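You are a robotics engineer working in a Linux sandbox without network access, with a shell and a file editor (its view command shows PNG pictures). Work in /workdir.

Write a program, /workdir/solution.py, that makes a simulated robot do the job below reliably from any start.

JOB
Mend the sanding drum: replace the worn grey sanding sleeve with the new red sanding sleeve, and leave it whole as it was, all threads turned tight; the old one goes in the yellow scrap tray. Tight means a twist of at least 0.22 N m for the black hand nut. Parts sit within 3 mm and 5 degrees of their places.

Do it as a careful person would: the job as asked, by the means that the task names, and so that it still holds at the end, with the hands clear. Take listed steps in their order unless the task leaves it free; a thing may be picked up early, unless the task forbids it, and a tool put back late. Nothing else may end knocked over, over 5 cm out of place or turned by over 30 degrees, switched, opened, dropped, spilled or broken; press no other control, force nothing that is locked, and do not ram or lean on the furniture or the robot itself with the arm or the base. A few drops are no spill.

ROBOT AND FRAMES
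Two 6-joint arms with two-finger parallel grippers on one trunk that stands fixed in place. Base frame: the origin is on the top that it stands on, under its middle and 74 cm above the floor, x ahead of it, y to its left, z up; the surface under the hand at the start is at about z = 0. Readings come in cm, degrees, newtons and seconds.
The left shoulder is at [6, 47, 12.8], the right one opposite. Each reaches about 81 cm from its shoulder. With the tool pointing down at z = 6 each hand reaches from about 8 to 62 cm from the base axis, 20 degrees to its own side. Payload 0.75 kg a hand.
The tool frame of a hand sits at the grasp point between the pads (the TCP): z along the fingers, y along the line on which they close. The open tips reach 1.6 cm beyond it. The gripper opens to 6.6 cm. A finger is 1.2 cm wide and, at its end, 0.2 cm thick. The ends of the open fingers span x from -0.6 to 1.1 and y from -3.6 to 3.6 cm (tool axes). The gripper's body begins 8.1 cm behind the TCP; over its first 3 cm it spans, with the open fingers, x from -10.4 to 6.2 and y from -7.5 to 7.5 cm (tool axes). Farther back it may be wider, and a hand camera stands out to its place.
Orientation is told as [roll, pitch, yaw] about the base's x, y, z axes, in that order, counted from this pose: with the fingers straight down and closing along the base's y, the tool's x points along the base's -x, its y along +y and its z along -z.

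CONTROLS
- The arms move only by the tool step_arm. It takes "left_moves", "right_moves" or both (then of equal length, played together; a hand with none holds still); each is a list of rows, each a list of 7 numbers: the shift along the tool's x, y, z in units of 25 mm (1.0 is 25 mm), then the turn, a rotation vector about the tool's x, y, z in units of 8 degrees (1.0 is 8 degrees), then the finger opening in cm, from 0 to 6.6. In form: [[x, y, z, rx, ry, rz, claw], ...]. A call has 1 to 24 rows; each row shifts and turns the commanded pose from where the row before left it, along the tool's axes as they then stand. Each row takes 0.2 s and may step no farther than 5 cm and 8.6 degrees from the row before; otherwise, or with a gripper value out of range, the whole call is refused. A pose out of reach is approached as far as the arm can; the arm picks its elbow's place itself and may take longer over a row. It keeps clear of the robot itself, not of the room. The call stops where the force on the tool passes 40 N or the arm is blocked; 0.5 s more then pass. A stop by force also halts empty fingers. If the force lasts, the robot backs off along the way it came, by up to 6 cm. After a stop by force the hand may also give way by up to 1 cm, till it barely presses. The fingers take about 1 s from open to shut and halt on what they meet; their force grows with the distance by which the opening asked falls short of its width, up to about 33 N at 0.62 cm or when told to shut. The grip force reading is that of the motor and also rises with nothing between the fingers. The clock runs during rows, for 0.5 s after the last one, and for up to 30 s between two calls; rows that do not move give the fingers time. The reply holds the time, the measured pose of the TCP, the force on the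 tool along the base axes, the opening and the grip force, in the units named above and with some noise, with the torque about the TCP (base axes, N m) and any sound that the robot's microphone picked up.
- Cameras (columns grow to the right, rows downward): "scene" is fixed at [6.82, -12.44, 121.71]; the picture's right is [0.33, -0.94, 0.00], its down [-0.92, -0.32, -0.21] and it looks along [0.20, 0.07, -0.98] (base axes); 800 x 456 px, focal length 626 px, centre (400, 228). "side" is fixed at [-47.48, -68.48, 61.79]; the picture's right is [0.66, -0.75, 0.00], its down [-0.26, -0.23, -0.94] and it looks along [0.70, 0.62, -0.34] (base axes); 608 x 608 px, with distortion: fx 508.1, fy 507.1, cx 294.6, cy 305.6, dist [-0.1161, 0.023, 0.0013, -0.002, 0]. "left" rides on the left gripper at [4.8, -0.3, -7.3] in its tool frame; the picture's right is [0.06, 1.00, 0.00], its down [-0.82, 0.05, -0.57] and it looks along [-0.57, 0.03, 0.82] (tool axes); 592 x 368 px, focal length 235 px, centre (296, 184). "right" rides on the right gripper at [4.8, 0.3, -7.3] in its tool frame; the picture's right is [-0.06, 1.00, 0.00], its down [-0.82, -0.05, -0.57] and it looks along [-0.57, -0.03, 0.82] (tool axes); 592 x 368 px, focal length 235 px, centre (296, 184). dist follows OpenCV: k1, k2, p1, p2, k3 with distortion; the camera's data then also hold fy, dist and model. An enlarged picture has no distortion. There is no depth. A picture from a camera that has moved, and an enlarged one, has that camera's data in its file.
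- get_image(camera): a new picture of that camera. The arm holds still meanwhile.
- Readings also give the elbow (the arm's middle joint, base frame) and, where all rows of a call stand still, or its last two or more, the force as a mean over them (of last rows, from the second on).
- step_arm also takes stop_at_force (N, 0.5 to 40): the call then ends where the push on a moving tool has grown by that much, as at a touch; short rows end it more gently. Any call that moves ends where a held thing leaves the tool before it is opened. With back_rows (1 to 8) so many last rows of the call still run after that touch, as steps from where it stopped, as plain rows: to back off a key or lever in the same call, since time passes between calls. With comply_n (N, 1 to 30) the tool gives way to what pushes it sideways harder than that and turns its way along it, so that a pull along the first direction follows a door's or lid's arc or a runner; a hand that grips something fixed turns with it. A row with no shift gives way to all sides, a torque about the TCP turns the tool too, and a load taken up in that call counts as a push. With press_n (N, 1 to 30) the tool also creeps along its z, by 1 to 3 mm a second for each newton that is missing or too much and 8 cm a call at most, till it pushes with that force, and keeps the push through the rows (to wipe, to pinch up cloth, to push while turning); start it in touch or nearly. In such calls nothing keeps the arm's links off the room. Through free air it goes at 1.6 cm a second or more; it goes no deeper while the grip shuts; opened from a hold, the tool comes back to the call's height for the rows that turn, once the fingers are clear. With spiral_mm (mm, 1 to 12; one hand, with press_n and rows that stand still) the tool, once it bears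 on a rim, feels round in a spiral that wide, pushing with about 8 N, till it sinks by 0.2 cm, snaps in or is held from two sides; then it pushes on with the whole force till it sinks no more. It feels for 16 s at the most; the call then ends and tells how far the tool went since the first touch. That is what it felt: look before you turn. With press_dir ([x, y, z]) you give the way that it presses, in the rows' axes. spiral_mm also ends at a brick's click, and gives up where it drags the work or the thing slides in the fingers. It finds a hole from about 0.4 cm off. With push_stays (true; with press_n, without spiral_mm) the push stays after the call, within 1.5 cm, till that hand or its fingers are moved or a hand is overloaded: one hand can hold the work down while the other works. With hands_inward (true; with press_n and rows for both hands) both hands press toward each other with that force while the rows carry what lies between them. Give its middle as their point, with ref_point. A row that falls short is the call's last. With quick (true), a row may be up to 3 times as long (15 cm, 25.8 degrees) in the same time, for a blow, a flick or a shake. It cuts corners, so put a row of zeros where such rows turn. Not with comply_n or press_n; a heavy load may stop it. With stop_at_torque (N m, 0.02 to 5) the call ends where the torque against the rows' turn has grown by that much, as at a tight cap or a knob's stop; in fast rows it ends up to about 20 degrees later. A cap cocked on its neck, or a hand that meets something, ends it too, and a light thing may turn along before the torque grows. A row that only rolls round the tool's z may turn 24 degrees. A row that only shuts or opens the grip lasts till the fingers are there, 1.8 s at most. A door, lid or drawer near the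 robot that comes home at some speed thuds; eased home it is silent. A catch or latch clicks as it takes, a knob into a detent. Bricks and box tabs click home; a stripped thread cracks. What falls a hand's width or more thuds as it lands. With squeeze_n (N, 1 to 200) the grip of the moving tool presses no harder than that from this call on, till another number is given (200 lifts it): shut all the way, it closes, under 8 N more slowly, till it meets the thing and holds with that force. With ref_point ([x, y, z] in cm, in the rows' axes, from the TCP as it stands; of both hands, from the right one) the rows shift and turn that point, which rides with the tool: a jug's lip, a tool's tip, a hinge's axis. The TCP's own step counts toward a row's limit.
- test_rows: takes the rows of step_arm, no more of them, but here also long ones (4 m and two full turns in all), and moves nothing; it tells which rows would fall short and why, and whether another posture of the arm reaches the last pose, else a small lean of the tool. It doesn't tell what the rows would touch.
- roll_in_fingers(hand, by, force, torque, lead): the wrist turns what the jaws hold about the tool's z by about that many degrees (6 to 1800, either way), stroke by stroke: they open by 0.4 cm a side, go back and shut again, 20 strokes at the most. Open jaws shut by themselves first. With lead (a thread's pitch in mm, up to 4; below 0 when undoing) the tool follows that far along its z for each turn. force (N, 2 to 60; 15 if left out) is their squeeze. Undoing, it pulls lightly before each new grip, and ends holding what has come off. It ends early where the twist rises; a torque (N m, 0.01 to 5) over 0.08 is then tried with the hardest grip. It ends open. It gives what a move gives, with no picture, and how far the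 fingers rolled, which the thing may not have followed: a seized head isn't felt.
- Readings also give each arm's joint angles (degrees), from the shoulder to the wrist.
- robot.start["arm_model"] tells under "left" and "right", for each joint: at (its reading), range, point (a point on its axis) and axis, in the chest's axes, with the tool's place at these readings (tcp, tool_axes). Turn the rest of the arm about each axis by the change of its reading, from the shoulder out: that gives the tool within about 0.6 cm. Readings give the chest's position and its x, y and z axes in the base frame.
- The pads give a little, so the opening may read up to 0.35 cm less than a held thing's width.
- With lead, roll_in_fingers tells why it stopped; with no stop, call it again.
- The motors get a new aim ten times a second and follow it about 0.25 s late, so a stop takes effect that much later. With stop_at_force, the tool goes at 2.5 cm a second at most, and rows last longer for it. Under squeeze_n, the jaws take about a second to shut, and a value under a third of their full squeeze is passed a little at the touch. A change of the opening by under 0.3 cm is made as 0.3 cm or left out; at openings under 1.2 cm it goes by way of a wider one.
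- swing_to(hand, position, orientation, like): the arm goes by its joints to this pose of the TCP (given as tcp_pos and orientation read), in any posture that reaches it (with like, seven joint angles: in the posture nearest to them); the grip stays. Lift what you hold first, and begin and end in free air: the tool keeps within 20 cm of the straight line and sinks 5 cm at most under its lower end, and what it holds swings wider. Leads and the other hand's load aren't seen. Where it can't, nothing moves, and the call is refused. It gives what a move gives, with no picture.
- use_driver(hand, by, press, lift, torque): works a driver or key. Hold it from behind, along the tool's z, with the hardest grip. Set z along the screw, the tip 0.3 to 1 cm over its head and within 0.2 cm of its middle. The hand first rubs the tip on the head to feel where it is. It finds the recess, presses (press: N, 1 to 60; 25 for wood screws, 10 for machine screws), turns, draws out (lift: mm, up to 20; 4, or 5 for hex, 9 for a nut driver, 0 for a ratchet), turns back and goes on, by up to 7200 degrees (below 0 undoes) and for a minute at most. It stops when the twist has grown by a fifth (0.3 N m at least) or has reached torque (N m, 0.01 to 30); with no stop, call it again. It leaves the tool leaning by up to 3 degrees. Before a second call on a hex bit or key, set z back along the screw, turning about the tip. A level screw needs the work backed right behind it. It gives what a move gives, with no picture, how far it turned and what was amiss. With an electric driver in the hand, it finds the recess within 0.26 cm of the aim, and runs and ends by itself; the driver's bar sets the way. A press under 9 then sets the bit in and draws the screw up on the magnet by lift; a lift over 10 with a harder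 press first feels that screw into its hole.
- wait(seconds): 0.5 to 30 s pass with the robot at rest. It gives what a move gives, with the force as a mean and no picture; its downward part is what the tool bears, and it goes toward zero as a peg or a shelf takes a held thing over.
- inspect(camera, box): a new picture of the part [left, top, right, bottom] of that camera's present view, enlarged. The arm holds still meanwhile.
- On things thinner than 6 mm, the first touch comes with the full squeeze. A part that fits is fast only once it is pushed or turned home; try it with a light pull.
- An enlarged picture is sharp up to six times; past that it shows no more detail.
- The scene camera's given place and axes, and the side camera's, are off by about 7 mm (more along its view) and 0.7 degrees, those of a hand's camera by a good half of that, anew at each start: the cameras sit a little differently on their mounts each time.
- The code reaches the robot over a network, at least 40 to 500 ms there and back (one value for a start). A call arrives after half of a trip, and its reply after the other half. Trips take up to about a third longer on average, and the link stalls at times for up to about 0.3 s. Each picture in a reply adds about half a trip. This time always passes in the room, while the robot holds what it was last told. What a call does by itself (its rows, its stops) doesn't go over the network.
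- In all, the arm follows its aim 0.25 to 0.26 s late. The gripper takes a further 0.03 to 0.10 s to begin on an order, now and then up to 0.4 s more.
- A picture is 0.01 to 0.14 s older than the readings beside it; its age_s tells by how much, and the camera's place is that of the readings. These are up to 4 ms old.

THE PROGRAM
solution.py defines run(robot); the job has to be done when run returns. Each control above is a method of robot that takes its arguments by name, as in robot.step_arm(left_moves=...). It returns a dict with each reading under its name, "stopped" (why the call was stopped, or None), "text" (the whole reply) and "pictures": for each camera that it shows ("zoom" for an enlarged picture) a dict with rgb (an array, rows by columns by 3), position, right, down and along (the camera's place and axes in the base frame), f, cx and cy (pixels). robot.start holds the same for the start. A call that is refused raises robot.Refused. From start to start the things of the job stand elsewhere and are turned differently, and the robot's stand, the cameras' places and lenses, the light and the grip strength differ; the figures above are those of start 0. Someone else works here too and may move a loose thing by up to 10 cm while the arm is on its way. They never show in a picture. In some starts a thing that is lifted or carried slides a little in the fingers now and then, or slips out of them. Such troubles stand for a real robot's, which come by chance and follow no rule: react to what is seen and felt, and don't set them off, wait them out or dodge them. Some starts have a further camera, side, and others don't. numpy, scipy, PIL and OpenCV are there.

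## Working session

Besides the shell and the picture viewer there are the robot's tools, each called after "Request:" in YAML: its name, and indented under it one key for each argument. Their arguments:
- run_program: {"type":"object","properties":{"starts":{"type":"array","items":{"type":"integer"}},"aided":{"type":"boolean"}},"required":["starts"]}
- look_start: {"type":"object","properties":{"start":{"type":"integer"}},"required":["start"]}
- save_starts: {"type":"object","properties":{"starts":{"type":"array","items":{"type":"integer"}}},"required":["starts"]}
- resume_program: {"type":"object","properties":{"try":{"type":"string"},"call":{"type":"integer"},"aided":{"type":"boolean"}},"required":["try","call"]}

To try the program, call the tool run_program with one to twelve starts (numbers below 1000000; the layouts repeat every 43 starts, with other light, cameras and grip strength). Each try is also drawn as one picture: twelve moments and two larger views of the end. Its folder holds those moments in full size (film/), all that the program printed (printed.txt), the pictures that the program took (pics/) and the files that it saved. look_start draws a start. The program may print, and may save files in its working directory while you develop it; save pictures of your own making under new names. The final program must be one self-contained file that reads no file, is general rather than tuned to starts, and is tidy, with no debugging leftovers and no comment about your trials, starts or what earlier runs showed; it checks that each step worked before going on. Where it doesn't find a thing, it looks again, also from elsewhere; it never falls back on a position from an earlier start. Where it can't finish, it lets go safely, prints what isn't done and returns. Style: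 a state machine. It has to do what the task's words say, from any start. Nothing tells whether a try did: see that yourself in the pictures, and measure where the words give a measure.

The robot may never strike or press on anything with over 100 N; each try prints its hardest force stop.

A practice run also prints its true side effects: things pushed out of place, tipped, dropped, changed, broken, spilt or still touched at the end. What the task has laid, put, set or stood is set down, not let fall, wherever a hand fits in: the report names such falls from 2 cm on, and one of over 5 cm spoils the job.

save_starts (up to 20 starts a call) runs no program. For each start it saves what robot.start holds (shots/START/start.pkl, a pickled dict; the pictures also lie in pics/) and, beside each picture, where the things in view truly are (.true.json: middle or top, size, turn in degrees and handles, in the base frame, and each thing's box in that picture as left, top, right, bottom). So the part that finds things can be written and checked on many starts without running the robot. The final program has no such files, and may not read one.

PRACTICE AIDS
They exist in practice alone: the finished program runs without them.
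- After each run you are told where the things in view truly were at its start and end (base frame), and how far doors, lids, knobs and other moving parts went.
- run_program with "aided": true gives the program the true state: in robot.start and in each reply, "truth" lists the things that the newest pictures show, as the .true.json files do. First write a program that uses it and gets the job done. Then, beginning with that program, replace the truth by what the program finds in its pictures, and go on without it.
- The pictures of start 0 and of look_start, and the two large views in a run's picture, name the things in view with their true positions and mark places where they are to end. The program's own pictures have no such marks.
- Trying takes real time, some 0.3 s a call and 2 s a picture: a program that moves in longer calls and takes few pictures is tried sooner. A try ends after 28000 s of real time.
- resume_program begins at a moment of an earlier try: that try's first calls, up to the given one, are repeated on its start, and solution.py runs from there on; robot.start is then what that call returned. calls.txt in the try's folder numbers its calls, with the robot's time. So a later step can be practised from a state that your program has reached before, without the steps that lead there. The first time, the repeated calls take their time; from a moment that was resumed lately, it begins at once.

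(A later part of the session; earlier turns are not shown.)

Request:
run_program:
  starts: [202,204,147,156,210,211,212,213]
  aided: true

```text
start 202: the program ran to its end; ended at 930 s after 501 calls; force stops 0; side effects: none; picture: runs/040_start202/film.png
truly, at the start (base frame, cm): new red sanding sleeve middle [33.6, -2.8, 3.8], turned 111.0 degrees; aluminium drum flange middle [35.8, 14.7, 12.7], turned -90.0 degrees; black hand nut middle [35.8, 14.7, 15.0], turned -90.0 degrees; worn grey sanding sleeve middle [35.8, 14.7, 8.4], turned -90.0 degrees; yellow scrap tray top [30.4, 31.4, 0.4], turned -110.0 degrees; yellow scrap tray middle [30.4, 31.4, 1.8], turned -110.0 degrees; leaflet middle [59.2, -44.8, 13.3], turned -90.0 degrees; leaflet middle [58.3, 26.1, 13.3], turned -91.0 degrees; cork backing block middle [26.8, -21.8, 1.5], turned -90.0 degrees; turned cherry bowl middle [39.8, -16.3, 2.8], turned -90.0 degrees
truly, at the end (base frame, cm): new red sanding sleeve middle [35.8, 14.7, 8.4], turned -176.0 degrees; aluminium drum flange middle [35.8, 14.8, 12.7], turned -84.0 degrees; black hand nut middle [35.8, 14.7, 15.0], turned -167.0 degrees; worn grey sanding sleeve middle [30.3, 31.4, 4.2], turned -77.0 degrees; yellow scrap tray top [30.5, 31.3, 0.4], turned -111.0 degrees; yellow scrap tray middle [30.5, 31.3, 1.8], turned -111.0 degrees; leaflet middle [58.3, 26.1, 13.3], turned -91.0 degrees; leaflet middle [59.2, -44.8, 13.3], turned -90.0 degrees; turned cherry bowl middle [39.8, -16.3, 2.8], turned -90.0 degrees; cork backing block middle [26.8, -21.8, 1.5], turned -90.0 degrees
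The nut holds against 0.46 N m.
The drum has its new sleeve, the nut is tight and the old sleeve is in the tray.

start 204: the program ran to its end; ended at 917 s after 539 calls; force stops 0; side effects: none; picture: runs/040_start204/film.png
truly, at the start (base frame, cm): new red sanding sleeve middle [24.4, 2.7, 3.8], turned 149.0 degrees; aluminium drum flange middle [30.8, 14.7, 12.7], turned -90.0 degrees; black hand nut middle [30.8, 14.7, 15.0], turned -90.0 degrees; worn grey sanding sleeve middle [30.8, 14.7, 8.4], turned -90.0 degrees; yellow scrap tray top [21.5, 32.6, 0.4], turned -100.0 degrees; yellow scrap tray middle [21.5, 32.6, 1.8], turned -100.0 degrees; leaflet middle [51.1, 24.9, 13.3], turned -97.0 degrees; leaflet middle [54.2, -44.8, 13.3], turned -90.0 degrees; cork backing block middle [21.8, -21.8, 1.5], turned -90.0 degrees; turned cherry bowl middle [34.8, -16.3, 2.8], turned -90.0 degrees
truly, at the end (base frame, cm): new red sanding sleeve middle [30.8, 14.7, 8.4], turned 166.0 degrees; aluminium drum flange middle [30.9, 14.7, 12.7], turned 91.0 degrees; black hand nut middle [30.8, 14.7, 15.0], turned -172.0 degrees; worn grey sanding sleeve middle [23.4, 31.2, 4.2], turned -80.0 degrees; yellow scrap tray top [21.5, 32.6, 0.4], turned -100.0 degrees; yellow scrap tray middle [21.5, 32.6, 1.8], turned -100.0 degrees; leaflet middle [51.1, 24.9, 13.3], turned -97.0 degrees; leaflet middle [54.2, -44.8, 13.3], turned -90.0 degrees; turned cherry bowl middle [34.8, -16.3, 2.8], turned -90.0 degrees; cork backing block middle [21.8, -21.8, 1.5], turned -90.0 degrees
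The nut holds against 0.45 N m.
The drum has its new sleeve, the nut is tight and the old sleeve is in the tray.

start 147: the program ran to its end; ended at 866 s after 491 calls; force stops 0; side effects: none; picture: runs/040_start147/film.png
truly, at the start (base frame, cm): new red sanding sleeve middle [23.3, 2.0, 3.8], turned 50.0 degrees; aluminium drum flange middle [30.8, 14.7, 12.7], turned -90.0 degrees; black hand nut middle [30.8, 14.7, 15.0], turned -90.0 degrees; worn grey sanding sleeve middle [30.8, 14.7, 8.4], turned -90.0 degrees; yellow scrap tray top [32.8, 29.0, 0.4], turned -101.0 degrees; leaflet middle [54.2, -44.8, 13.3], turned -90.0 degrees; yellow scrap tray middle [32.8, 29.0, 1.8], turned -101.0 degrees; leaflet middle [52.8, 21.2, 13.3], turned -88.0 degrees; cork backing block middle [21.8, -21.8, 1.5], turned -90.0 degrees; turned cherry bowl middle [34.8, -16.3, 2.8], turned -90.0 degrees
truly, at the end (base frame, cm): new red sanding sleeve middle [30.9, 14.7, 8.4], turned 66.0 degrees; aluminium drum flange middle [30.8, 14.8, 12.7], turned -89.0 degrees; black hand nut middle [30.8, 14.7, 15.0], turned -155.0 degrees; worn grey sanding sleeve middle [32.7, 29.0, 4.2], turned -73.0 degrees; yellow scrap tray top [32.8, 29.0, 0.4], turned -101.0 degrees; yellow scrap tray middle [32.8, 29.0, 1.8], turned -101.0 degrees; leaflet middle [52.8, 21.2, 13.3], turned -88.0 degrees; leaflet middle [54.2, -44.8, 13.3], turned -90.0 degrees; turned cherry bowl middle [34.8, -16.3, 2.8], turned -90.0 degrees; cork backing block middle [21.8, -21.8, 1.5], turned -90.0 degrees
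The nut holds against 0.48 N m.
The drum has its new sleeve, the nut is tight and the old sleeve is in the tray.

start 156: the program ran to its end; ended at 1075 s after 551 calls; force stops 0; side effects: none; picture: runs/040_start156/film.png
truly, at the start (base frame, cm): new red sanding sleeve middle [19.0, 9.6, 3.8], turned -85.0 degrees; aluminium drum flange middle [40.8, 14.7, 12.7], turned -90.0 degrees; black hand nut middle [40.8, 14.7, 15.0], turned -90.0 degrees; worn grey sanding sleeve middle [40.8, 14.7, 8.4], turned -90.0 degrees; yellow scrap tray top [34.4, 31.2, 0.4], turned -117.0 degrees; yellow scrap tray middle [34.4, 31.2, 1.8], turned -117.0 degrees; leaflet middle [56.6, 21.7, 13.3], turned -90.0 degrees; cork backing block middle [31.8, -21.8, 1.5], turned -90.0 degrees; leaflet middle [64.2, -44.8, 13.3], turned -90.0 degrees
truly, at the end (base frame, cm): new red sanding sleeve middle [40.7, 14.6, 8.4], turned -57.0 degrees; aluminium drum flange middle [40.8, 14.7, 12.7], turned -86.0 degrees; black hand nut middle [40.8, 14.7, 15.0], turned 155.0 degrees; worn grey sanding sleeve middle [34.4, 31.2, 4.2], turned -75.0 degrees; leaflet middle [56.6, 21.7, 13.3], turned -90.0 degrees; yellow scrap tray middle [34.4, 31.2, 1.8], turned -117.0 degrees; turned cherry bowl middle [44.8, -16.3, 2.8], turned -90.0 degrees; cork backing block middle [31.8, -21.8, 1.5], turned -90.0 degrees; leaflet middle [64.2, -44.8, 13.3], turned -90.0 degrees
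The nut holds against 0.46 N m.
The drum has its new sleeve, the nut is tight and the old sleeve is in the tray.

start 210: the program ran to its end; ended at 842 s after 517 calls; force stops 0; side effects: none; picture: runs/040_start210/film.png
truly, at the start (base frame, cm): new red sanding sleeve middle [35.0, 2.0, 3.8], turned -152.0 degrees; aluminium drum flange middle [30.8, 14.7, 12.7], turned -90.0 degrees; black hand nut middle [30.8, 14.7, 15.0], turned -90.0 degrees; worn grey sanding sleeve middle [30.8, 14.7, 8.4], turned -90.0 degrees; yellow scrap tray top [21.6, 30.5, 0.4], turned -69.0 degrees; yellow scrap tray middle [21.6, 30.5, 1.8], turned -69.0 degrees; leaflet middle [54.2, -44.8, 13.3], turned -90.0 degrees; leaflet middle [53.0, 22.1, 13.3], turned -92.0 degrees; cork backing block middle [21.8, -21.8, 1.5], turned -90.0 degrees; turned cherry bowl middle [34.8, -16.3, 2.8], turned -90.0 degrees
truly, at the end (base frame, cm): new red sanding sleeve middle [30.8, 14.7, 8.4], turned -148.0 degrees; aluminium drum flange middle [30.8, 14.7, 12.7], turned -123.0 degrees; black hand nut middle [30.8, 14.7, 15.0], turned -165.0 degrees; worn grey sanding sleeve middle [22.6, 29.3, 4.2], turned -85.0 degrees; yellow scrap tray top [21.6, 30.5, 0.4], turned -69.0 degrees; yellow scrap tray middle [21.6, 30.5, 1.8], turned -69.0 degrees; leaflet middle [53.0, 22.1, 13.3], turned -92.0 degrees; leaflet middle [54.2, -44.8, 13.3], turned -90.0 degrees; turned cherry bowl middle [34.8, -16.3, 2.8], turned -90.0 degrees; cork backing block middle [21.8, -21.8, 1.5], turned -90.0 degrees
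The nut holds against 0.43 N m.
The drum has its new sleeve, the nut is tight and the old sleeve is in the tray.

start 211: the program ran to its end; ended at 864 s after 513 calls; force stops 0; side effects: none; picture: runs/040_start211/film.png
truly, at the start (base frame, cm): new red sanding sleeve middle [33.6, 6.6, 3.8], turned 46.0 degrees; aluminium drum flange middle [40.8, 19.7, 12.7], turned -90.0 degrees; black hand nut middle [40.8, 19.7, 15.0], turned -90.0 degrees; worn grey sanding sleeve middle [40.8, 19.7, 8.4], turned -90.0 degrees; yellow scrap tray top [26.8, 35.8, 0.4], turned -126.0 degrees; yellow scrap tray middle [26.8, 35.8, 1.8], turned -126.0 degrees; leaflet middle [59.8, 29.1, 13.3], turned -82.0 degrees; leaflet middle [64.2, -39.8, 13.3], turned -90.0 degrees; cork backing block middle [31.8, -16.8, 1.5], turned -90.0 degrees
truly, at the end (base frame, cm): new red sanding sleeve middle [40.7, 19.8, 8.4], turned 65.0 degrees; aluminium drum flange middle [40.8, 19.6, 12.7], turned -89.0 degrees; black hand nut middle [40.8, 19.7, 15.0], turned -173.0 degrees; worn grey sanding sleeve middle [27.0, 35.8, 4.2], turned -78.0 degrees; yellow scrap tray top [26.8, 35.8, 0.4], turned -126.0 degrees; leaflet middle [59.8, 29.1, 13.3], turned -82.0 degrees; yellow scrap tray middle [26.8, 35.8, 1.8], turned -126.0 degrees; turned cherry bowl middle [44.8, -11.3, 2.8], turned -90.0 degrees; leaflet middle [64.2, -39.8, 13.3], turned -90.0 degrees; cork backing block middle [31.8, -16.8, 1.5], turned -90.0 degrees
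The nut holds against 0.43 N m.
The drum has its new sleeve, the nut is tight and the old sleeve is in the tray.

start 212: the program ran to its end; ended at 897 s after 488 calls; force stops 0; side effects: none; picture: runs/040_start212/film.png
truly, at the start (base frame, cm): new red sanding sleeve middle [9.7, 15.3, 3.8], turned -62.0 degrees; aluminium drum flange middle [30.8, 14.7, 12.7], turned -90.0 degrees; black hand nut middle [30.8, 14.7, 15.0], turned -90.0 degrees; worn grey sanding sleeve middle [30.8, 14.7, 8.4], turned -90.0 degrees; yellow scrap tray top [19.7, 29.2, 0.4], turned -86.0 degrees; leaflet middle [54.2, -44.8, 13.3], turned -90.0 degrees; yellow scrap tray middle [19.7, 29.2, 1.8], turned -86.0 degrees; leaflet middle [50.0, 22.7, 13.3], turned -92.0 degrees; cork backing block middle [21.8, -21.8, 1.5], turned -90.0 degrees; turned cherry bowl middle [34.8, -16.3, 2.8], turned -90.0 degrees
truly, at the end (base frame, cm): new red sanding sleeve middle [30.8, 14.8, 8.3], turned -33.0 degrees; aluminium drum flange middle [30.8, 14.7, 12.7], turned -88.0 degrees; black hand nut middle [30.8, 14.7, 15.0], turned -164.0 degrees; worn grey sanding sleeve middle [20.5, 28.5, 4.2], turned -89.0 degrees; yellow scrap tray top [19.7, 29.2, 0.4], turned -86.0 degrees; leaflet middle [50.0, 22.7, 13.3], turned -92.0 degrees; yellow scrap tray middle [19.7, 29.2, 1.8], turned -86.0 degrees; leaflet middle [54.2, -44.8, 13.3], turned -90.0 degrees; turned cherry bowl middle [34.8, -16.3, 2.8], turned -90.0 degrees; cork backing block middle [21.8, -21.8, 1.5], turned -90.0 degrees
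The nut holds against 0.44 N m.
The drum has its new sleeve, the nut is tight and the old sleeve is in the tray.

start 213: the program ran to its end; ended at 838 s after 495 calls; force stops 0; side effects: none; picture: runs/040_start213/film.png
truly, at the start (base frame, cm): new red sanding sleeve middle [23.9, 19.0, 3.8], turned 80.0 degrees; aluminium drum flange middle [30.8, 14.7, 12.7], turned -90.0 degrees; black hand nut middle [30.8, 14.7, 15.0], turned -90.0 degrees; worn grey sanding sleeve middle [30.8, 14.7, 8.4], turned -90.0 degrees; yellow scrap tray top [22.7, 33.7, 0.4], turned -65.0 degrees; leaflet middle [50.9, 24.5, 13.3], turned -86.0 degrees; leaflet middle [54.2, -44.8, 13.3], turned -90.0 degrees; yellow scrap tray middle [22.7, 33.7, 1.8], turned -65.0 degrees; cork backing block middle [21.8, -21.8, 1.5], turned -90.0 degrees; turned cherry bowl middle [34.8, -16.3, 2.8], turned -90.0 degrees
truly, at the end (base frame, cm): new red sanding sleeve middle [30.7, 14.7, 8.3], turned 53.0 degrees; aluminium drum flange middle [30.8, 14.7, 12.7], turned -87.0 degrees; black hand nut middle [30.8, 14.7, 15.0], turned -167.0 degrees; worn grey sanding sleeve middle [24.3, 32.4, 4.2], turned -77.0 degrees; yellow scrap tray top [22.7, 33.7, 0.4], turned -65.0 degrees; leaflet middle [50.9, 24.5, 13.3], turned -86.0 degrees; yellow scrap tray middle [22.7, 33.7, 1.8], turned -65.0 degrees; leaflet middle [54.2, -44.8, 13.3], turned -90.0 degrees; turned cherry bowl middle [34.8, -16.3, 2.8], turned -90.0 degrees; cork backing block middle [21.8, -21.8, 1.5], turned -90.0 degrees
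The nut holds against 0.42 N m.
The drum has its new sleeve, the nut is tight and the old sleeve is in the tray.
```

```bash
cd /workdir && grep "^# \(twists\|undo\)" runs/040_start*/trace.txt | cut -c1-220; ls; cat build.sh
```

```text
runs/040_start147/trace.txt:# twists 0.08 [0.   0.06 0.07 0.26 0.3  0.1  0.3  0.41 0.23 0.45 0.51] 10.332612660912032
runs/040_start147/trace.txt:# undo 11 8 11 14 9 12 11 9 6 5 7 5 7 7 9 2 9 7 6 11 6 7 9 8 9 9 3 11 7 11 9 7 9 5 4 9
runs/040_start156/trace.txt:# twists 0.06 [0.   0.11 0.27 0.31 0.27 0.26 0.37 0.33 0.37 0.45 0.46] 10.593170244062241
runs/040_start156/trace.txt:# undo 14 9 5 8 8 6 8 8 4 6 8 3 4 6 8 8 5 6 11 6 7 5 9 6 2 6 4 5 9 9 7 9 2 8 6 7
runs/040_start202/trace.txt:# twists 0.07 [0.   0.09 0.03 0.1  0.05 0.   0.   0.19 0.33 0.44 0.39 0.53] 10.342859300687623
runs/040_start202/trace.txt:# undo 5 8 21 13 7 10 3 8 13 10 7 8 7 1 7 6 8 9 4 11 2 9 4 10 8 5 7 6 8 8 9 7 1 8 7 3
runs/040_start204/trace.txt:# twists 0.06 [0.   0.05 0.1  0.   0.06 0.01 0.06 0.03 0.03 0.04 0.06 0.06 0.03 0.08 0.07 0.06 0.04 0.06 0.05 0.1  0.07 0.1  0.09 0.37 0.53] -5.468451741958811
runs/040_start204/trace.txt:# undo 9 8 11 9 30 41 40 19 11 9 11 9 11 7 7 6 8 5 7 3 8 7 6 13 6 8 2 8 8 7 13 7 6 9 8 4
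runs/040_start210/trace.txt:# twists 0.06 [0.   0.06 0.06 0.02 0.02 0.02 0.01 0.17 0.26 0.03 0.21 0.41 0.46] 9.233525468208232
runs/040_start210/trace.txt:# undo 13 24 14 8 12 17 15 13 12 13 9 8 8 5 9 5 6 9 5 3 5 4 8 4 7 6 1 9 3 3 11 5 4 2 5 5
runs/040_start211/trace.txt:# twists 0.06 [0.   0.08 0.21 0.05 0.02 0.1  0.25 0.1  0.26 0.   0.31 0.32 0.48 0.37] 7.9108780255627345
runs/040_start211/trace.txt:# undo 6 10 14 21 20 -1 9 10 11 11 8 13 9 9 6 9 11 12 6 7 7 4 10 10 10 9 3 8 5 3 8 10 5 8 10 2
runs/040_start212/trace.txt:# twists 0.07 [0.   0.16 0.28 0.31 0.3  0.31 0.38 0.39 0.42 0.46] 12.822351581791665
runs/040_start212/trace.txt:# undo 7 6 8 8 9 12 11 9 11 8 9 10 7 2 6 8 8 6 1 6 5 6 7 6 3 7 7 9 5 8 6 9 4 10 7 3
runs/040_start213/trace.txt:# twists 0.08 [0.   0.1  0.24 0.26 0.28 0.34 0.35 0.42 0.43] 14.02269274698454
runs/040_start213/trace.txt:# undo 13 13 9 6 5 4 2 4 7 5 11 4 4 2 5 6 3 8 -0 8 5 5 6 -0 5 10 5 7 3 3 3 3 7 6 5 5
__pycache__
an1.py
an2.py
an3.py
an4.py
an5.py
an6.py
build.sh
cal.pkl
devlib.py
e1.py
e2.py
e3.py
e4.py
e5.py
e6.py
e7.py
e8.py
e_cal.py
ed.py
exp_head.py
final_v1.py
final_v2.py
fit0.py
flange_views.pkl
kin.py
lib.py
pics
runs
shots
solution.py
src
src_v1
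start0
stats.py
summ.py
t_ang.py
t_fing.py
t_fing2.py
t_fing3.py
t_first.py
t_fl.py
t_geo.py
t_jump.py
t_piv.py
t_rim.py
t_rim2.py
t_room.py
t_scene.py
t_spot.py
t_tilt.py
t_v.py
tr.py
v1.py
v10.py
v2.py
v3.py
v4.py
v5.py
v6.py
v7.py
v8.py
v9.py
viz
vtools.py
#!/bin/sh
# build.sh dev | final
cd /workdir
if [ "$1" = final ]; then cat src/p[0-9]*.py | grep -v '# DEV$' > solution.py; else cat src/p[0-9]*.py src/dev.py $2 > solution.py; fi
python3 -m py_compile solution.py && wc -l solution.py
```

```bash
cd /workdir && cat src/dev_tight.py
```

```text
# after the job, undo the nut slowly and log the twist that it takes
_inspect = Job.inspect_work
def inspect_work(self):
    _inspect(self)
    arm = self.arm
    self.on_drum(self.nut); trace('yaw before', SPY.where('nut')['yaw'])
    self.reach_nut(NUT_SEAT); self.regrip_nut(NUT_SEAT, -20, squeeze=200)
    out, qs = [], []
    for angle in np.arange(-19, 35, 1.5):
        arm.roll(angle); out.append(arm.reply['left_moment'][2]); qs.append(np.degrees(arm.q[5]))
    trace('undo', ' '.join(f'{-100 * v:.0f}' for v in out))
    arm.grip(OPEN); arm.move(shifted(arm.goal, UP * 5), step=1.0)
    self.on_drum(self.nut); trace('yaw after', SPY.where('nut')['yaw'])
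Job.inspect_work = inspect_work
```

```bash
cd /workdir && cat src/p40_job.py
```

```text
# ---------------------------------------------------------------- the job

# Corners of the open hand, in the tool's frame.
HAND = np.array([(x, side * y, z) for side in (-1, 1) for x, y, z in [
    (0.4, 3.6, 1.6), (1.5, 5.2, -2), (-1.5, 5.2, -2), (2.2, 6.8, -5.3), (-2.7, 6.8, -5.3), (3, 7.5, -8.1),
    (-3, 7.5, -8.1), (3, 4, -8.1), (-3, 4, -8.1), (-3, 1, -8.1), (6.2, 2, -7), (4, 2, -6.3), (6.5, 2, -10),
    (-10.4, 1.5, -10.5), (-7, 1.5, -10.5)]])
# Hand poses to see the drum from: outward, sideways, height, yaw, lean.
SIGHTS = [(-4, 0, 28, 0, 0), (-1, 0, 23, -70, 0), (-1, 0, 23, 70, 0), (-10, 0, 22, 0, 0),
          (-3, -10, 23, 50, 0), (-4, 9, 23, -50, 0), (0, 0, 23, 0, 24), (0, 0, 22, 0, 0)]
CLEAR = 19.0       # the empty fingers pass over the whole drum above this height
CARRY = 16.3       # and what they carry passes over the bare spindle above this one
STROKE = 160.0     # a stroke turns the wrist from one side of its middle to the other by this much
NUT_GRIP = 3.0     # the TCP's height over the nut's underside while turning it
TIGHTEN_TO = 0.42  # the twist to aim for, in N m beyond the wrist's friction
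TIGHT = 0.3        # and the least that will do, should the fingers slip before that
STEPS = ["find_drum", "unscrew_nut", "park_nut", "park_flange", "scrap_old_sleeve", "fit_new_sleeve",
         "fit_flange", "fit_nut", "screw_nut_down", "tighten_nut", "inspect_work"]


class Job:
    """A state machine: each state does one step, checks it and names the next."""

    def __init__(self, robot):
        self.troubles = (Trouble, robot.Refused, np.linalg.LinAlgError, cv2.error)
        self.arm = Arm(robot)
        self.parts = self.nut, self.flange, self.old, self.new = Nut(), Flange(), WornSleeve(), NewSleeve()
        self.drum = self.tray = self.room = None
        self.friction = 0.0
        self.failures = 0
        self.stops = []

    def run(self):
        state = self.find_drum
        for _ in range(60):
            try:
                if self.failures:
                    self.recover()
                if self.failures == 3:
                    self.put_aside()
                trace("state", state.__name__)  # DEV
                state, self.failures = state(), 0
            except self.troubles as trouble:
                self.failures += 1
                print(f"{state.__name__}: {trouble}")
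                trace("TROUBLE", state.__name__, trouble)  # DEV
            if state is None:
                print("The drum has its new sleeve, the nut is tight and the old sleeve is in the tray.")
                return
            if self.failures > 7:
                break
        self.give_up()
        print("Not done:", ", ".join(STEPS[STEPS.index(state.__name__):]).replace("_", " "))

    def recover(self):
        """Note what has left the fingers, and draw the hand up."""
        arm = self.arm
        self.stops.append(arm.goal)
        arm.send([arm.command] * 5)
        for part in self.parts:
            if part.held is not None and arm.width < part.radius:
                part.near, part.held = part.middle(arm.tool() @ part.held), None
                trace("LOST", part.name, part.near)  # DEV
        if self.in_hand() is None:
            arm.grip(OPEN)
        arm.anchor()
        arm.move(arm.overhead(arm.goal, max(arm.height(), self.level())), step=1.0)

    def put_aside(self):
        """Set down what is held, if anything, so that it can be taken afresh."""
        part = self.in_hand()
        if part is not None:
            self.set_down(part, self.bring_over(part, self.free_spot()))

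    def give_up(self):
        """Set down what is still held, and leave the hand clear."""
        for _ in range(3):
            try:
                self.recover()
                self.put_aside()
                self.recover()
                return
            except self.troubles as trouble:
                print(f"letting go: {trouble}")

    # ------------------------------------------------------------ states

    def find_drum(self):
        arm = self.arm
        scene = arm.first["scene"]
        if self.failures:
            arm.travel(pose(arm.chain.shoulder * [1, 1, 0] + [25, 0, 32], DOWN), 30)
            scene = arm.look(camera="scene")
        found = peaks(drum_score(scene), 0.3)
        if not found:
            raise Trouble("the drum isn't in sight")
        seen_at = found[self.failures // 2 % len(found)][1]
        self.drum = self.sight_drum(seen_at)
        scene.camera = shifted(scene.camera, self.drum - seen_at)
        self.room = room_on_bench(scene)
        self.tray = next((place for _, place in peaks(tray_score(scene), 0.3)), self.drum)
        found = peaks(self.new.score(scene) * (self.before_leaflet() > 0), 0.2)
        self.new.near = found[0][1] if found else self.drum
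        for part in self.nut, self.flange, self.old:
            part.near = self.drum
        return self.unscrew_nut

    def unscrew_nut(self):
        arm, nut = self.arm, self.nut
        if nut.held is not None or not self.on_drum(nut):
            return self.park_nut
        z = nut.place[2, 3]
        self.reach_nut(z)
        for _ in range(14):
            self.regrip_nut(z, -STROKE)
            self.check(arm.roll(STROKE, PITCH * STROKE / 180))
            z += PITCH * STROKE / 180
            if z > NUT_SEAT + 0.7 and arm.creep(arm.height() + 1.2, push=7):
                break
        else:
            raise Trouble("the nut doesn't come off")
        nut.place, nut.held = None, pose(UP * NUT_GRIP, DOWN)
        arm.move(shifted(arm.goal, UP * 3), step=0.7)
        self.check(arm.roll(0))
        self.measure(nut)
        return self.park_nut

    def park_nut(self):
        if self.nut.held is None and self.on_drum(self.nut):
            return self.unscrew_nut
        self.park(self.nut)
        return self.park_flange

    def park_flange(self):
        self.park(self.flange)
        return self.scrap_old_sleeve

    def scrap_old_sleeve(self):
        self.scrap(self.old)
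        return self.fit_new_sleeve

    def fit_new_sleeve(self):
        self.fit(self.new, FLANGE_SEAT, 0.4)
        return self.fit_flange

    def fit_flange(self):
        self.fit(self.flange, SPINDLE_TOP, 0.4)
        return self.fit_nut

    def fit_nut(self):
        self.fit(self.nut, SPINDLE_TOP, 1.1)
        return self.screw_nut_down

    def screw_nut_down(self):
        arm, nut = self.arm, self.nut
        if not self.on_drum(nut):
            return self.fit_nut
        z, running = nut.place[2, 3], [0.08]
        self.reach_nut(z)
        for stroke in range(10):
            self.regrip_nut(z, STROKE)
            if stroke < 2:
                arm.creep(arm.height() - 0.5, push=3)
            stop = arm.roll(-STROKE, -PITCH * STROKE / 180, rate=5, stop_at_torque=0.2)
            z = max(NUT_SEAT, z - PITCH * STROKE / 180)
            trace("stroke", stop, np.degrees(arm.q[5]), arm.reply["left_moment"])  # DEV
            if stop and "torque" in stop:
                break
            self.check(stop)
            running.append(arm.reply["left_moment"][2])
        else:
            raise Trouble("the nut doesn't run down its thread")
        self.friction = np.median(running)
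        return self.tighten_nut

    def tighten_nut(self):
        arm = self.arm
        if self.failures:
            self.reach_nut(NUT_SEAT)
        self.regrip_nut(NUT_SEAT, 20, squeeze=200)
        wanted = TIGHTEN_TO if self.failures < 2 else TIGHT
        twists = [0.0]
        for angle in np.arange(19, -40, -1.2):
            self.check(arm.roll(angle))
            twists.append(arm.reply["left_moment"][2] - self.friction)
            if np.mean(twists[-2:]) > wanted:
                break
        trace("twists", self.friction, np.array(twists), np.degrees(arm.q[5]))  # DEV
        arm.grip(OPEN)
        arm.move(shifted(arm.goal, UP * 5), step=1.0)
        if max(twists) < TIGHT / 2:
            return self.screw_nut_down
        if np.mean(twists[-2:]) <= wanted:
            raise Trouble("the nut isn't tight yet")
        print(f"The nut holds against {np.mean(twists[-2:]):.2f} N m.")
        return self.inspect_work

    def inspect_work(self):
        if not self.on_drum(self.nut) or self.nut.place[2, 3] > NUT_SEAT + 0.3:
            raise Trouble("the nut isn't down on the flange")
        self.scrap(self.old)
        self.arm.move(self.arm.overhead(self.arm.goal, 30))
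        return None

    # ------------------------------------------------------------ looking

    def sight_drum(self, near):
        """Look at the drum from all round and calibrate the arm on it. Returns its place."""
        arm, sightings, agreeing = self.arm, [], 0
        bearing = arm.bearing(near)
        arm.travel(self.vantage(near, 4), 28)
        arm.find_fingers()
        found = peaks(drum_score(arm.look()) * (np.linalg.norm(GRID - near[:2], axis=-1) < 12), 0.3, 1)
        if not found:
            raise Trouble("the drum isn't where it seemed to be")
        near = found[0][1]
        drum = pose(near)
        for out, side, z, yaw, lean in SIGHTS:
            place = drum[:3, 3] + turn(UP * np.radians(bearing)) @ [out, side, z]
            arm.travel(pose(place, hand_down(bearing + yaw, lean)), z - 2)
            view = arm.look(carry(drum, UP * 10), 15 if sightings else 22)
            T, share = fit_drum(view, drum)
            if share > 0.62:
                sightings.append((view.q, inverse(view.camera) @ T))
                drum, agreeing = arm.calibrate(sightings, near)
                trace("cal", round(share, 2), agreeing, np.degrees(arm.offsets), drum[:3, 3])  # DEV
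        if agreeing < 5:
            raise Trouble("what looked like the drum doesn't match it")
        return drum[:3, 3]

    def upright(self, place, z=0.0):
        return pose([place[0], place[1], z], turn(UP * np.radians(self.arm.bearing(place))))

    def vantage(self, place, back, z=29.0):
        """A pose of the hand, this far back from a place, from which its camera sees it."""
        arm = self.arm
        wish = np.linalg.norm((place - arm.chain.shoulder)[:2]) - back
        far = np.clip(wish, 25, 46)
        bearing = np.clip(arm.bearing(place), np.interp(far, [30, 40], [-95, -80]), 0)
        at = arm.chain.shoulder * [1, 1, 0] + turn(UP * np.radians(bearing)) @ [far, 0, z]
        return arm.overhead(pose(at, hand_down(bearing)), z, np.degrees(np.arctan2(min(0, wish - far), z)))

    def sweep(self, near):
        """Wide pictures from above a place, and then from all over the bench."""
        shoulder = self.arm.chain.shoulder * [1, 1, 0]
        places = [shoulder + turn(UP * np.radians(bearing)) @ [far, 0, 0]
                  for far in (30, 48) for bearing in (-15, -40, -60, -78)]
        for place in [near] + sorted(places, key=lambda place: np.linalg.norm(place - near)):
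            self.arm.travel(self.vantage(place, 7), self.level())
            yield self.arm.look()

    def on_drum(self, part):
        """Whether the part is on the drum, at any height or cocked; notes its place if so."""
        self.arm.travel(self.vantage(self.drum, 4, 22), self.level())
        view = self.arm.look(self.drum + UP * (part.seat + part.height - 0.5), 13)
        heights = np.arange(part.seat, max(part.seat + 1.7, 13 if part.seat < 5 else 0), 0.55)
        guesses = [self.upright(self.drum, z) for z in heights]
        quality, T = part.fit(view, guesses, [0.08, 0.08, 0.4, 1, 1, 10])
        if quality < 0.45 and part is self.flange:
            guesses = [pose(self.drum + UP * (SPINDLE_TOP - down), turned("yz", 20, heading))
                       for down in (0.7, 1.4) for heading in range(0, 360, 45)]
            quality, T = part.fit(view, guesses, [0.2, 0.2, 0.4, 6, 6, 10])
        compare(f"on drum {quality:.2f}", part, T, view)  # DEV
        part.place = self.upright(self.drum, T[2, 3]) if quality > 0.45 else None
        return part.place is not None

    def before_leaflet(self):
        """For every cell, about how far it lies in front of the leaflet behind the drum."""
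        return self.drum[0] + 9.5 - GRID[..., 0]

    def near_drum(self, part):
        return np.linalg.norm((part.near - self.drum)[:2]) < 3

    def find(self, part):
        """Look for a part on the drum, where it was last seen, and then all over the bench."""
        if self.near_drum(part) and self.on_drum(part):
            return
        likely = 1 / (1 + (np.linalg.norm(GRID - part.near[:2], axis=-1) / 30) ** 2)
        likely *= np.linalg.norm(GRID, axis=-1) > MAST_R + 2
        if self.failures < 2:
            likely *= self.before_leaflet() > 0
        for view in self.sweep(part.near):
            for _, place in peaks(part.score(view) * likely, 0.15):
                T = self.sight(part, self.upright(place))
                if T is not None and self.confirm(part, T):
                    return
        raise Trouble(f"the {part.name} isn't in sight")

    def sight(self, part, guess):
        """The pose of the part if a close look shows it near the guess, or None."""
        middle = part.middle(guess)
        view = self.arm.look(middle, 12)
        quality, T = part.standing(view, self.upright(middle))
        if quality < 0.75:
            quality, T = max((quality, T), part.fallen(view, middle), key=lambda fit: fit[0])
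        compare(f"sight {quality:.2f}", part, T, view)  # DEV
        shown = np.mean(view.usable(view.project(carry(T, part.points))))
        return T if quality > 0.5 and shown > 0.7 else None

    def confirm(self, part, T):
        """Whether the part shows at the same place from elsewhere, unlike a picture of it."""
        arm = self.arm
        aside = 9 * turn(UP * np.radians(arm.bearing(T[:3, 3])))[:, 1]
        aside *= np.sign(aside @ (T[:3, 3] - arm.tool()[:3, 3]))
        arm.travel(self.vantage(T[:3, 3] + aside, 7), self.level())
        again = self.sight(part, T)
        if again is not None and np.linalg.norm((part.middle(again) - part.middle(T))[:2]) < 0.8:
            part.place = again if tilt_of(again) > 30 else self.upright(again[:3, 3])
        return part.place is not None

    def find_tray(self):
        """Look for the tray, at first from beside it, where what is held doesn't hide it."""
        shoulder = self.arm.chain.shoulder * [1, 1, 0]
        aside = 12 / np.linalg.norm(self.tray - shoulder) * np.sign(-45 - self.arm.bearing(self.tray))
        for view in self.sweep(shoulder + turn(UP * aside) @ (self.tray - shoulder)):
            self.hide_held(view)
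            found = peaks(tray_score(view), 0.15, 1)
            if found:
                self.tray = found[0][1]
                trace("tray", *found[0], SPY.where("tray")["centre"])  # DEV
                return
        raise Trouble("the tray isn't in sight")

    def tray_is_filled(self):
        self.find_tray()
        return tray_filled(next(self.sweep(self.tray)), self.tray)

    def hide_held(self, view):
        part = self.in_hand()
        if part is not None:
            view.hide(carry(view.tool @ part.held, part.points), 0.025)
        return view

    def measure(self, part):
        """See how the part lies in the fingers now."""
        arm = self.arm
        if arm.width < part.radius:
            raise Trouble(f"the {part.name} has left the fingers")
        view = arm.look(carry(arm.tool() @ part.held, UP * 0.6 * part.height), 9)
        T = view.tool @ part.held
        slides = np.array([0, -0.1, -0.2, -0.3, 0.1]) * max(part.height, 4)
        guesses = [shifted(T, UP * slide) for slide in slides]
        slack = [0.3, 0.05, 0.5, 0.7, 1.5 if part is self.nut else 5, 10]
        quality, seen = part.fit(view, guesses, slack)
        if quality < 0.6:
            pinch = view.tool @ pose(PINCH - UP * 0.5)
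            guesses = [pinch @ pose(rotation=turn([0, angle, 0])) @ inverse(pinch) @ guess
                       for angle in np.radians(np.arange(-40, 41, 8)) for guess in guesses]
            quality, seen = part.fit(view, guesses, slack)
        change = twist_of(inverse(T) @ seen)
        compare(f"held {quality:.2f} {change[:3]} {np.degrees(change[3:5])}", part, seen, view)  # DEV
        if quality < 0.4:
            raise Trouble(f"the {part.name} doesn't lie in the fingers as it should")
        part.held = inverse(view.tool) @ seen @ pose(rotation=turn(-UP * change[5]))

    # ------------------------------------------------------------ handling

    def check(self, stop):
        if stop:
            raise Trouble(f"the arm stopped: {stop}")

    def in_hand(self):
        return next((part for part in self.parts if part.held is not None), None)

    def on_bench(self):
        return [part for part in self.parts if part.place is not None and part.place[2, 3] < 4]

    def level(self):
        """The height of the TCP at which the hand, with what it holds, passes over everything."""
        part = self.in_hand()
        if part is None:
            return CLEAR + TIP
        return CARRY + max(TIP, carry(part.held, part.points)[:, 2].max())

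    def clearance(self, T, part):
        """The least distance of the hand at the pose T from what stands round the part, and from
        the leaflet that may slope up behind it."""
        posts = [(0, 0, MAST_R + 2, 90)]
        if np.linalg.norm((T[:3, 3] - self.drum)[:2]) > 3:
            posts += [(*self.drum[:2], FLANGE_R, SPINDLE_TOP)]
            posts += [(*(self.drum[:2] + np.multiply(k, SCREW_AT)), 1.8, BASE_TOP)
                      for k in product(np.linspace(-1, 1, 5), repeat=2)]
        if np.linalg.norm((T[:3, 3] - self.tray)[:2]) > 5:
            posts += [(*self.tray[:2], 8.5, TRAY_RIM)]
        posts += [(*other.place[:2, 3], other.radius, other.place[2, 3] + other.height)
                  for other in self.on_bench() if other is not part]
        posts, points = np.array(posts), carry(T, HAND)[:, None]
        beside = np.linalg.norm(points[..., :2] - posts[:, :2], axis=-1) - posts[:, 2]
        leaflet = 0.8 * (max(self.drum[0] + 6, T[0, 3] + 3) + 0.7 * points[..., 2] - points[..., 0])
        return min(np.min(np.maximum(beside, points[..., 2] - posts[:, 3])), leaflet.min())

    def choose(self, part, options, rise):
        """Of the options (cost, pose of the hand, ...), the best that the arm can come down to,
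        away from poses in which it has been stopped."""
        def cost(option):
            stops = sum(np.linalg.norm(twist_of(inverse(stop) @ option[1]) / [4, 4, 4, 0.2, 0.2, 0.2]) < 1
                        for stop in self.stops)
            return option[0] + 3 * stops - 3 * min(2, self.clearance(option[1], part))
        for option in sorted(options, key=cost):
            if all(self.arm.posture(shifted(option[1], UP * up)) is not None for up in (0, rise)):
                trace("plan", part.name, round(option[0], 1), round(self.clearance(option[1], part), 1), np.degrees(self.arm.posture(option[1])).round())  # DEV
                return option[1:]
        raise Trouble(f"the arm can't reach far enough for the {part.name}")

    def plan_grasp(self, part):
        """The pose to grip a part in, and how far above it the fingers are clear of the part."""
        place, options = part.place[:3, 3], []
        rise = max(part.height, SPINDLE_TOP - place[2] if place[2] > 4 else 0) + 1.5 - part.pinches[0]
        for lean in (0, 12, 24, 36):
            for yaw in range(-150, 151, 30):
                for rank, pinch in enumerate(part.pinches):
                    R = hand_down(self.arm.bearing(place) + yaw, lean)
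                    T = pose(place + UP * (pinch + 0.5 * np.sin(np.radians(lean))) - R @ PINCH, R)
                    options.append((lean / 20 + abs(yaw) / 150 + 0.4 * rank, T))
        return self.choose(part, options, rise)[0], rise

    def plan_release(self, part, place, rotation, held):
        """Of the part's poses that rest at a place, with any yaw and at worst a little tipped,
        the best for a hand that holds it so."""
        options = []
        for yaw, tip in product(range(-150, 181, 30), (0, 12)):
            spin = turned("zyz", yaw, tip, self.arm.bearing(place))
            target = shifted(part.resting(place, spin @ rotation), UP * place[2])
            options.append((abs(yaw) / 150 + 2 * tip, target @ inverse(held), target))
        return self.choose(part, options, 5.5)[1]

    def hold(self, part):
        """Have the part upright in the fingers, picking it up from wherever it is."""
        arm = self.arm
        if part.held is not None:
            return
        for _ in range(5):
            if part.place is None:
                self.find(part)
            if tilt_of(part.place) < 30:
                break
            self.turn_up(part)
        else:
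            raise Trouble(f"the {part.name} doesn't stay upright")
        T, rise = self.plan_grasp(part)
        arm.travel(shifted(T, UP * rise), self.level())
        arm.settle(0.15, 0.3)
        place, part.near, part.place = part.place, part.place[:3, 3], None
        if place[2, 3] < 4:
            seen = self.sight(part, place)
            if seen is None or tilt_of(seen) > 30:
                part.place = seen
                raise Trouble(f"the {part.name} isn't as it was")
            T, place = shifted(T, seen[:3, 3] - place[:3, 3]), seen
            arm.move(shifted(T, UP * rise))
        self.close_on(part, T)
        T = arm.tool()
        part.held = inverse(T) @ pose(place[:3, 3], turn(UP * np.arctan2(-T[0, 1], T[1, 1])))
        part.held[1, 3] = 0
        if place[2, 3] > 4:
            entry = FLANGE_SEAT if part.seat < 5 else SPINDLE_TOP
            if not arm.creep(arm.height() + entry + 0.6 - place[2, 3], push=8, step=0.6):
                part.held = None
                raise Trouble(f"the {part.name} sticks on the drum")
        else:
            arm.move(shifted(arm.goal, UP * 4), step=1.0)
        self.measure(part)

    def close_on(self, part, T):
        """Come down to the pose T and shut the fingers on the part."""
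        arm = self.arm
        arm.move(shifted(T, UP), step=1.0)
        arm.settle(0.1, 0.3)
        if not arm.creep(T[2, 3], point=PINCH) and arm.height() > T[2, 3] + 0.3:
            raise Trouble(f"the fingers met something at the {part.name}")
        if abs(arm.grip(0, part.squeeze) - 2 * part.radius + 0.2) > 0.45:
            raise Trouble(f"the fingers missed the {part.name}")

    def turn_up(self, part):
        """Put a fallen part on a free spot, turned toward upright by about a right angle at most.

        The hand leans one way to take it and the other way to put it down. Where the arm can't
        lean so, the part is only laid down afresh, pointing where it can.
        """
        arm, options = self.arm, []
        lying, part.near, part.place = part.place, part.middle(part.place), None
        tilt, waist = tilt_of(lying), carry(lying, UP * part.waist)
        heading = np.degrees(np.arctan2(lying[1, 2], lying[0, 2]))
        headings = range(0, 360, 30) if tilt > 135 else [heading, heading + 180][:1 + part.reversible]
        for heading, yaw, step in product(headings, (0, 180), (min(tilt, 95), 0)):
            axes = turned("yz", tilt, heading)
            R = hand_down(heading, -step / 2) @ turn(UP * np.radians(yaw))
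            T = pose(waist + R[:, 2] * min(1.2, waist[2] - 0.6, part.waist - 0.2) - R @ PINCH, R)
            options.append((-step / 20, T, pose(waist - axes[:, 2] * part.waist, axes), step))
        T, lying, step = self.choose(part, options, 6)
        arm.travel(shifted(T, UP * 6), self.level())
        arm.settle(0.15, 0.3)
        self.close_on(part, T)
        part.held = inverse(arm.tool()) @ lying
        arm.move(shifted(arm.goal, UP * 6), step=1.0)
        later = None if step else part.held @ pose(rotation=turn([0, -np.pi / 4, 0]))
        axes = turn([0, np.radians(tilt - step), 0])
        self.set_down(part, self.bring_over(part, self.free_spot(), axes, later))
        part.place = None

    def hand_for(self, part, place, z):
        """The hand's pose that has the held part upright over a place, at the height z."""
        return self.upright(place, z) @ inverse(part.held)

    def let_go(self, part, place):
        part.held, part.place, part.near = None, place, place[:3, 3]
        self.arm.grip(OPEN)
        self.arm.move(shifted(self.arm.goal, UP * (part.height + 3)), step=1.0)

    def bring_over(self, part, place, rotation=np.eye(3), later=None):
        """Carry a part to just above a place, turned to suit this hold or a later one.
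        Returns the part's pose down there."""
        target = self.plan_release(part, place, rotation, part.held if later is None else later)
        self.arm.travel(shifted(target, UP * 5.5) @ inverse(part.held), self.level())
        return target

    def set_down(self, part, target):
        arm = self.arm
        T = target @ inverse(part.held)
        arm.move(shifted(T, UP * 1.5), step=1.0)
        arm.settle(0.15, 0.3)
        arm.creep(T[2, 3] - 1.2, push=4)
        trace("put", arm.height() - T[2, 3])  # DEV
        if arm.height() > T[2, 3] + 1.2:
            raise Trouble(f"the {part.name} met something on its way down")
        self.let_go(part, at_height(pose((arm.tool() @ part.held)[:3, 3], target[:3, :3]), target[2, 3]))

    def free_spot(self):
        """The freest spot of the bench that is easy to reach, in front of the leaflet."""
        room = np.minimum(np.minimum(self.room, 10), self.before_leaflet() - 0.5)
        for part in self.on_bench():
            room = np.minimum(room, np.linalg.norm(GRID - part.place[:2, 3], axis=-1) - part.radius)
        reach = np.linalg.norm(GRID - self.arm.chain.shoulder[:2], axis=-1)
        away = np.linalg.norm(GRID - self.drum[:2], axis=-1)
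        return peaks(room - 0.05 * away - np.maximum(0, abs(reach - 38) - 9), -99, 1)[0][1]

    def park(self, part):
        self.hold(part)
        target = self.bring_over(part, self.free_spot())
        self.measure(part)
        self.set_down(part, target)

    def scrap(self, part):
        """Stand the part in the tray, unless it is there."""
        if part.held is None and not self.near_drum(part) and self.tray_is_filled():
            return
        self.find_tray()
        self.hold(part)
        outward = (self.tray - self.arm.chain.shoulder) * [1, 1, 0]
        farther = unit(outward) * np.clip(24 - np.linalg.norm(outward), 0, 2.2)
        target = self.bring_over(part, self.tray + farther + UP * TRAY_FLOOR)
        self.measure(part)
        below = peaks(tray_score(self.hide_held(self.arm.look())), 0.1, 1)
        trace("below", below, self.tray)  # DEV
        if not below or np.linalg.norm(below[0][1] - self.tray) > 3:
            raise Trouble("the tray isn't where it was")
        self.set_down(part, target)
        if not self.tray_is_filled():
            part.place = None
            raise Trouble(f"the {part.name} isn't in the tray")

    def fit(self, part, entry, slack):
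        """Lower a part onto the drum, and check that it sits within slack of its seat."""
        arm = self.arm
        self.hold(part)
        aim = self.drum + 0.1 * (part.misses > 1) * turn(UP * 2.4 * part.misses)[0]
        arm.travel(self.hand_for(part, aim, SPINDLE_TOP + 3), self.level())
        self.measure(part)
        for z in sorted({SPINDLE_TOP + 1.2, entry + 1.2}, reverse=True):
            arm.move(self.hand_for(part, aim, z), step=0.7)
            arm.settle(0.1, 0.3)
        self.measure(part)
        arm.move(self.hand_for(part, aim, entry + 1.2))
        arm.settle(0.05, 0.3)
        seat, top = [self.hand_for(part, aim, z)[2, 3] for z in (part.seat, entry)]
        foot, free = part.held[:3, 3], arm.lead
        inside = arm.creep(top - 1.0, point=foot)
        if arm.height() > top - 0.5:
            arm.wiggle()
            trace("wiggled", arm.height() - top, arm.force)  # DEV
            inside = arm.creep(top - 1.0, point=foot)
        if inside:
            arm.relax(foot, free)
            arm.creep(seat - 0.3, step=0.5, point=foot)
        arm.relax(foot, free)
        self.measure(part)
        rest = arm.tool() @ part.held
        trace("fit", part.name, rest[2, 3] - part.seat)  # DEV
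        if rest[2, 3] > entry - 0.5 or tilt_of(rest) > 9:
            part.misses += 1
            raise Trouble(f"the {part.name} doesn't go on")
        self.let_go(part, self.upright(self.drum, rest[2, 3]))
        if not self.on_drum(part) or part.place[2, 3] > part.seat + slack:
            raise Trouble(f"the {part.name} doesn't sit in its place")

    def reach_nut(self, z):
        """Bring the open fingers down round the nut, which is at the height z on the spindle."""
        T = pose(self.drum + UP * (z + NUT_GRIP), hand_down(self.arm.bearing(self.drum)))
        self.arm.travel(shifted(T, UP * 3.2), self.level())
        self.arm.settle(0.15, 0.3)
        self.arm.move(T, step=0.7)

    def regrip_nut(self, z, angle, squeeze=25):
        arm = self.arm
        arm.grip(5.4)
        self.check(arm.roll(angle))
        arm.goal = pose(self.drum + UP * (z + NUT_GRIP), arm.goal[:3, :3])
        arm.settle(0.08, 0.25)
        if abs(arm.grip(0, squeeze) - 2 * self.nut.radius + 0.2) > 0.45:
            raise Trouble("the fingers missed the nut")


def run(robot):
    robot = spy_on(robot)  # DEV
    Job(robot).run()
```

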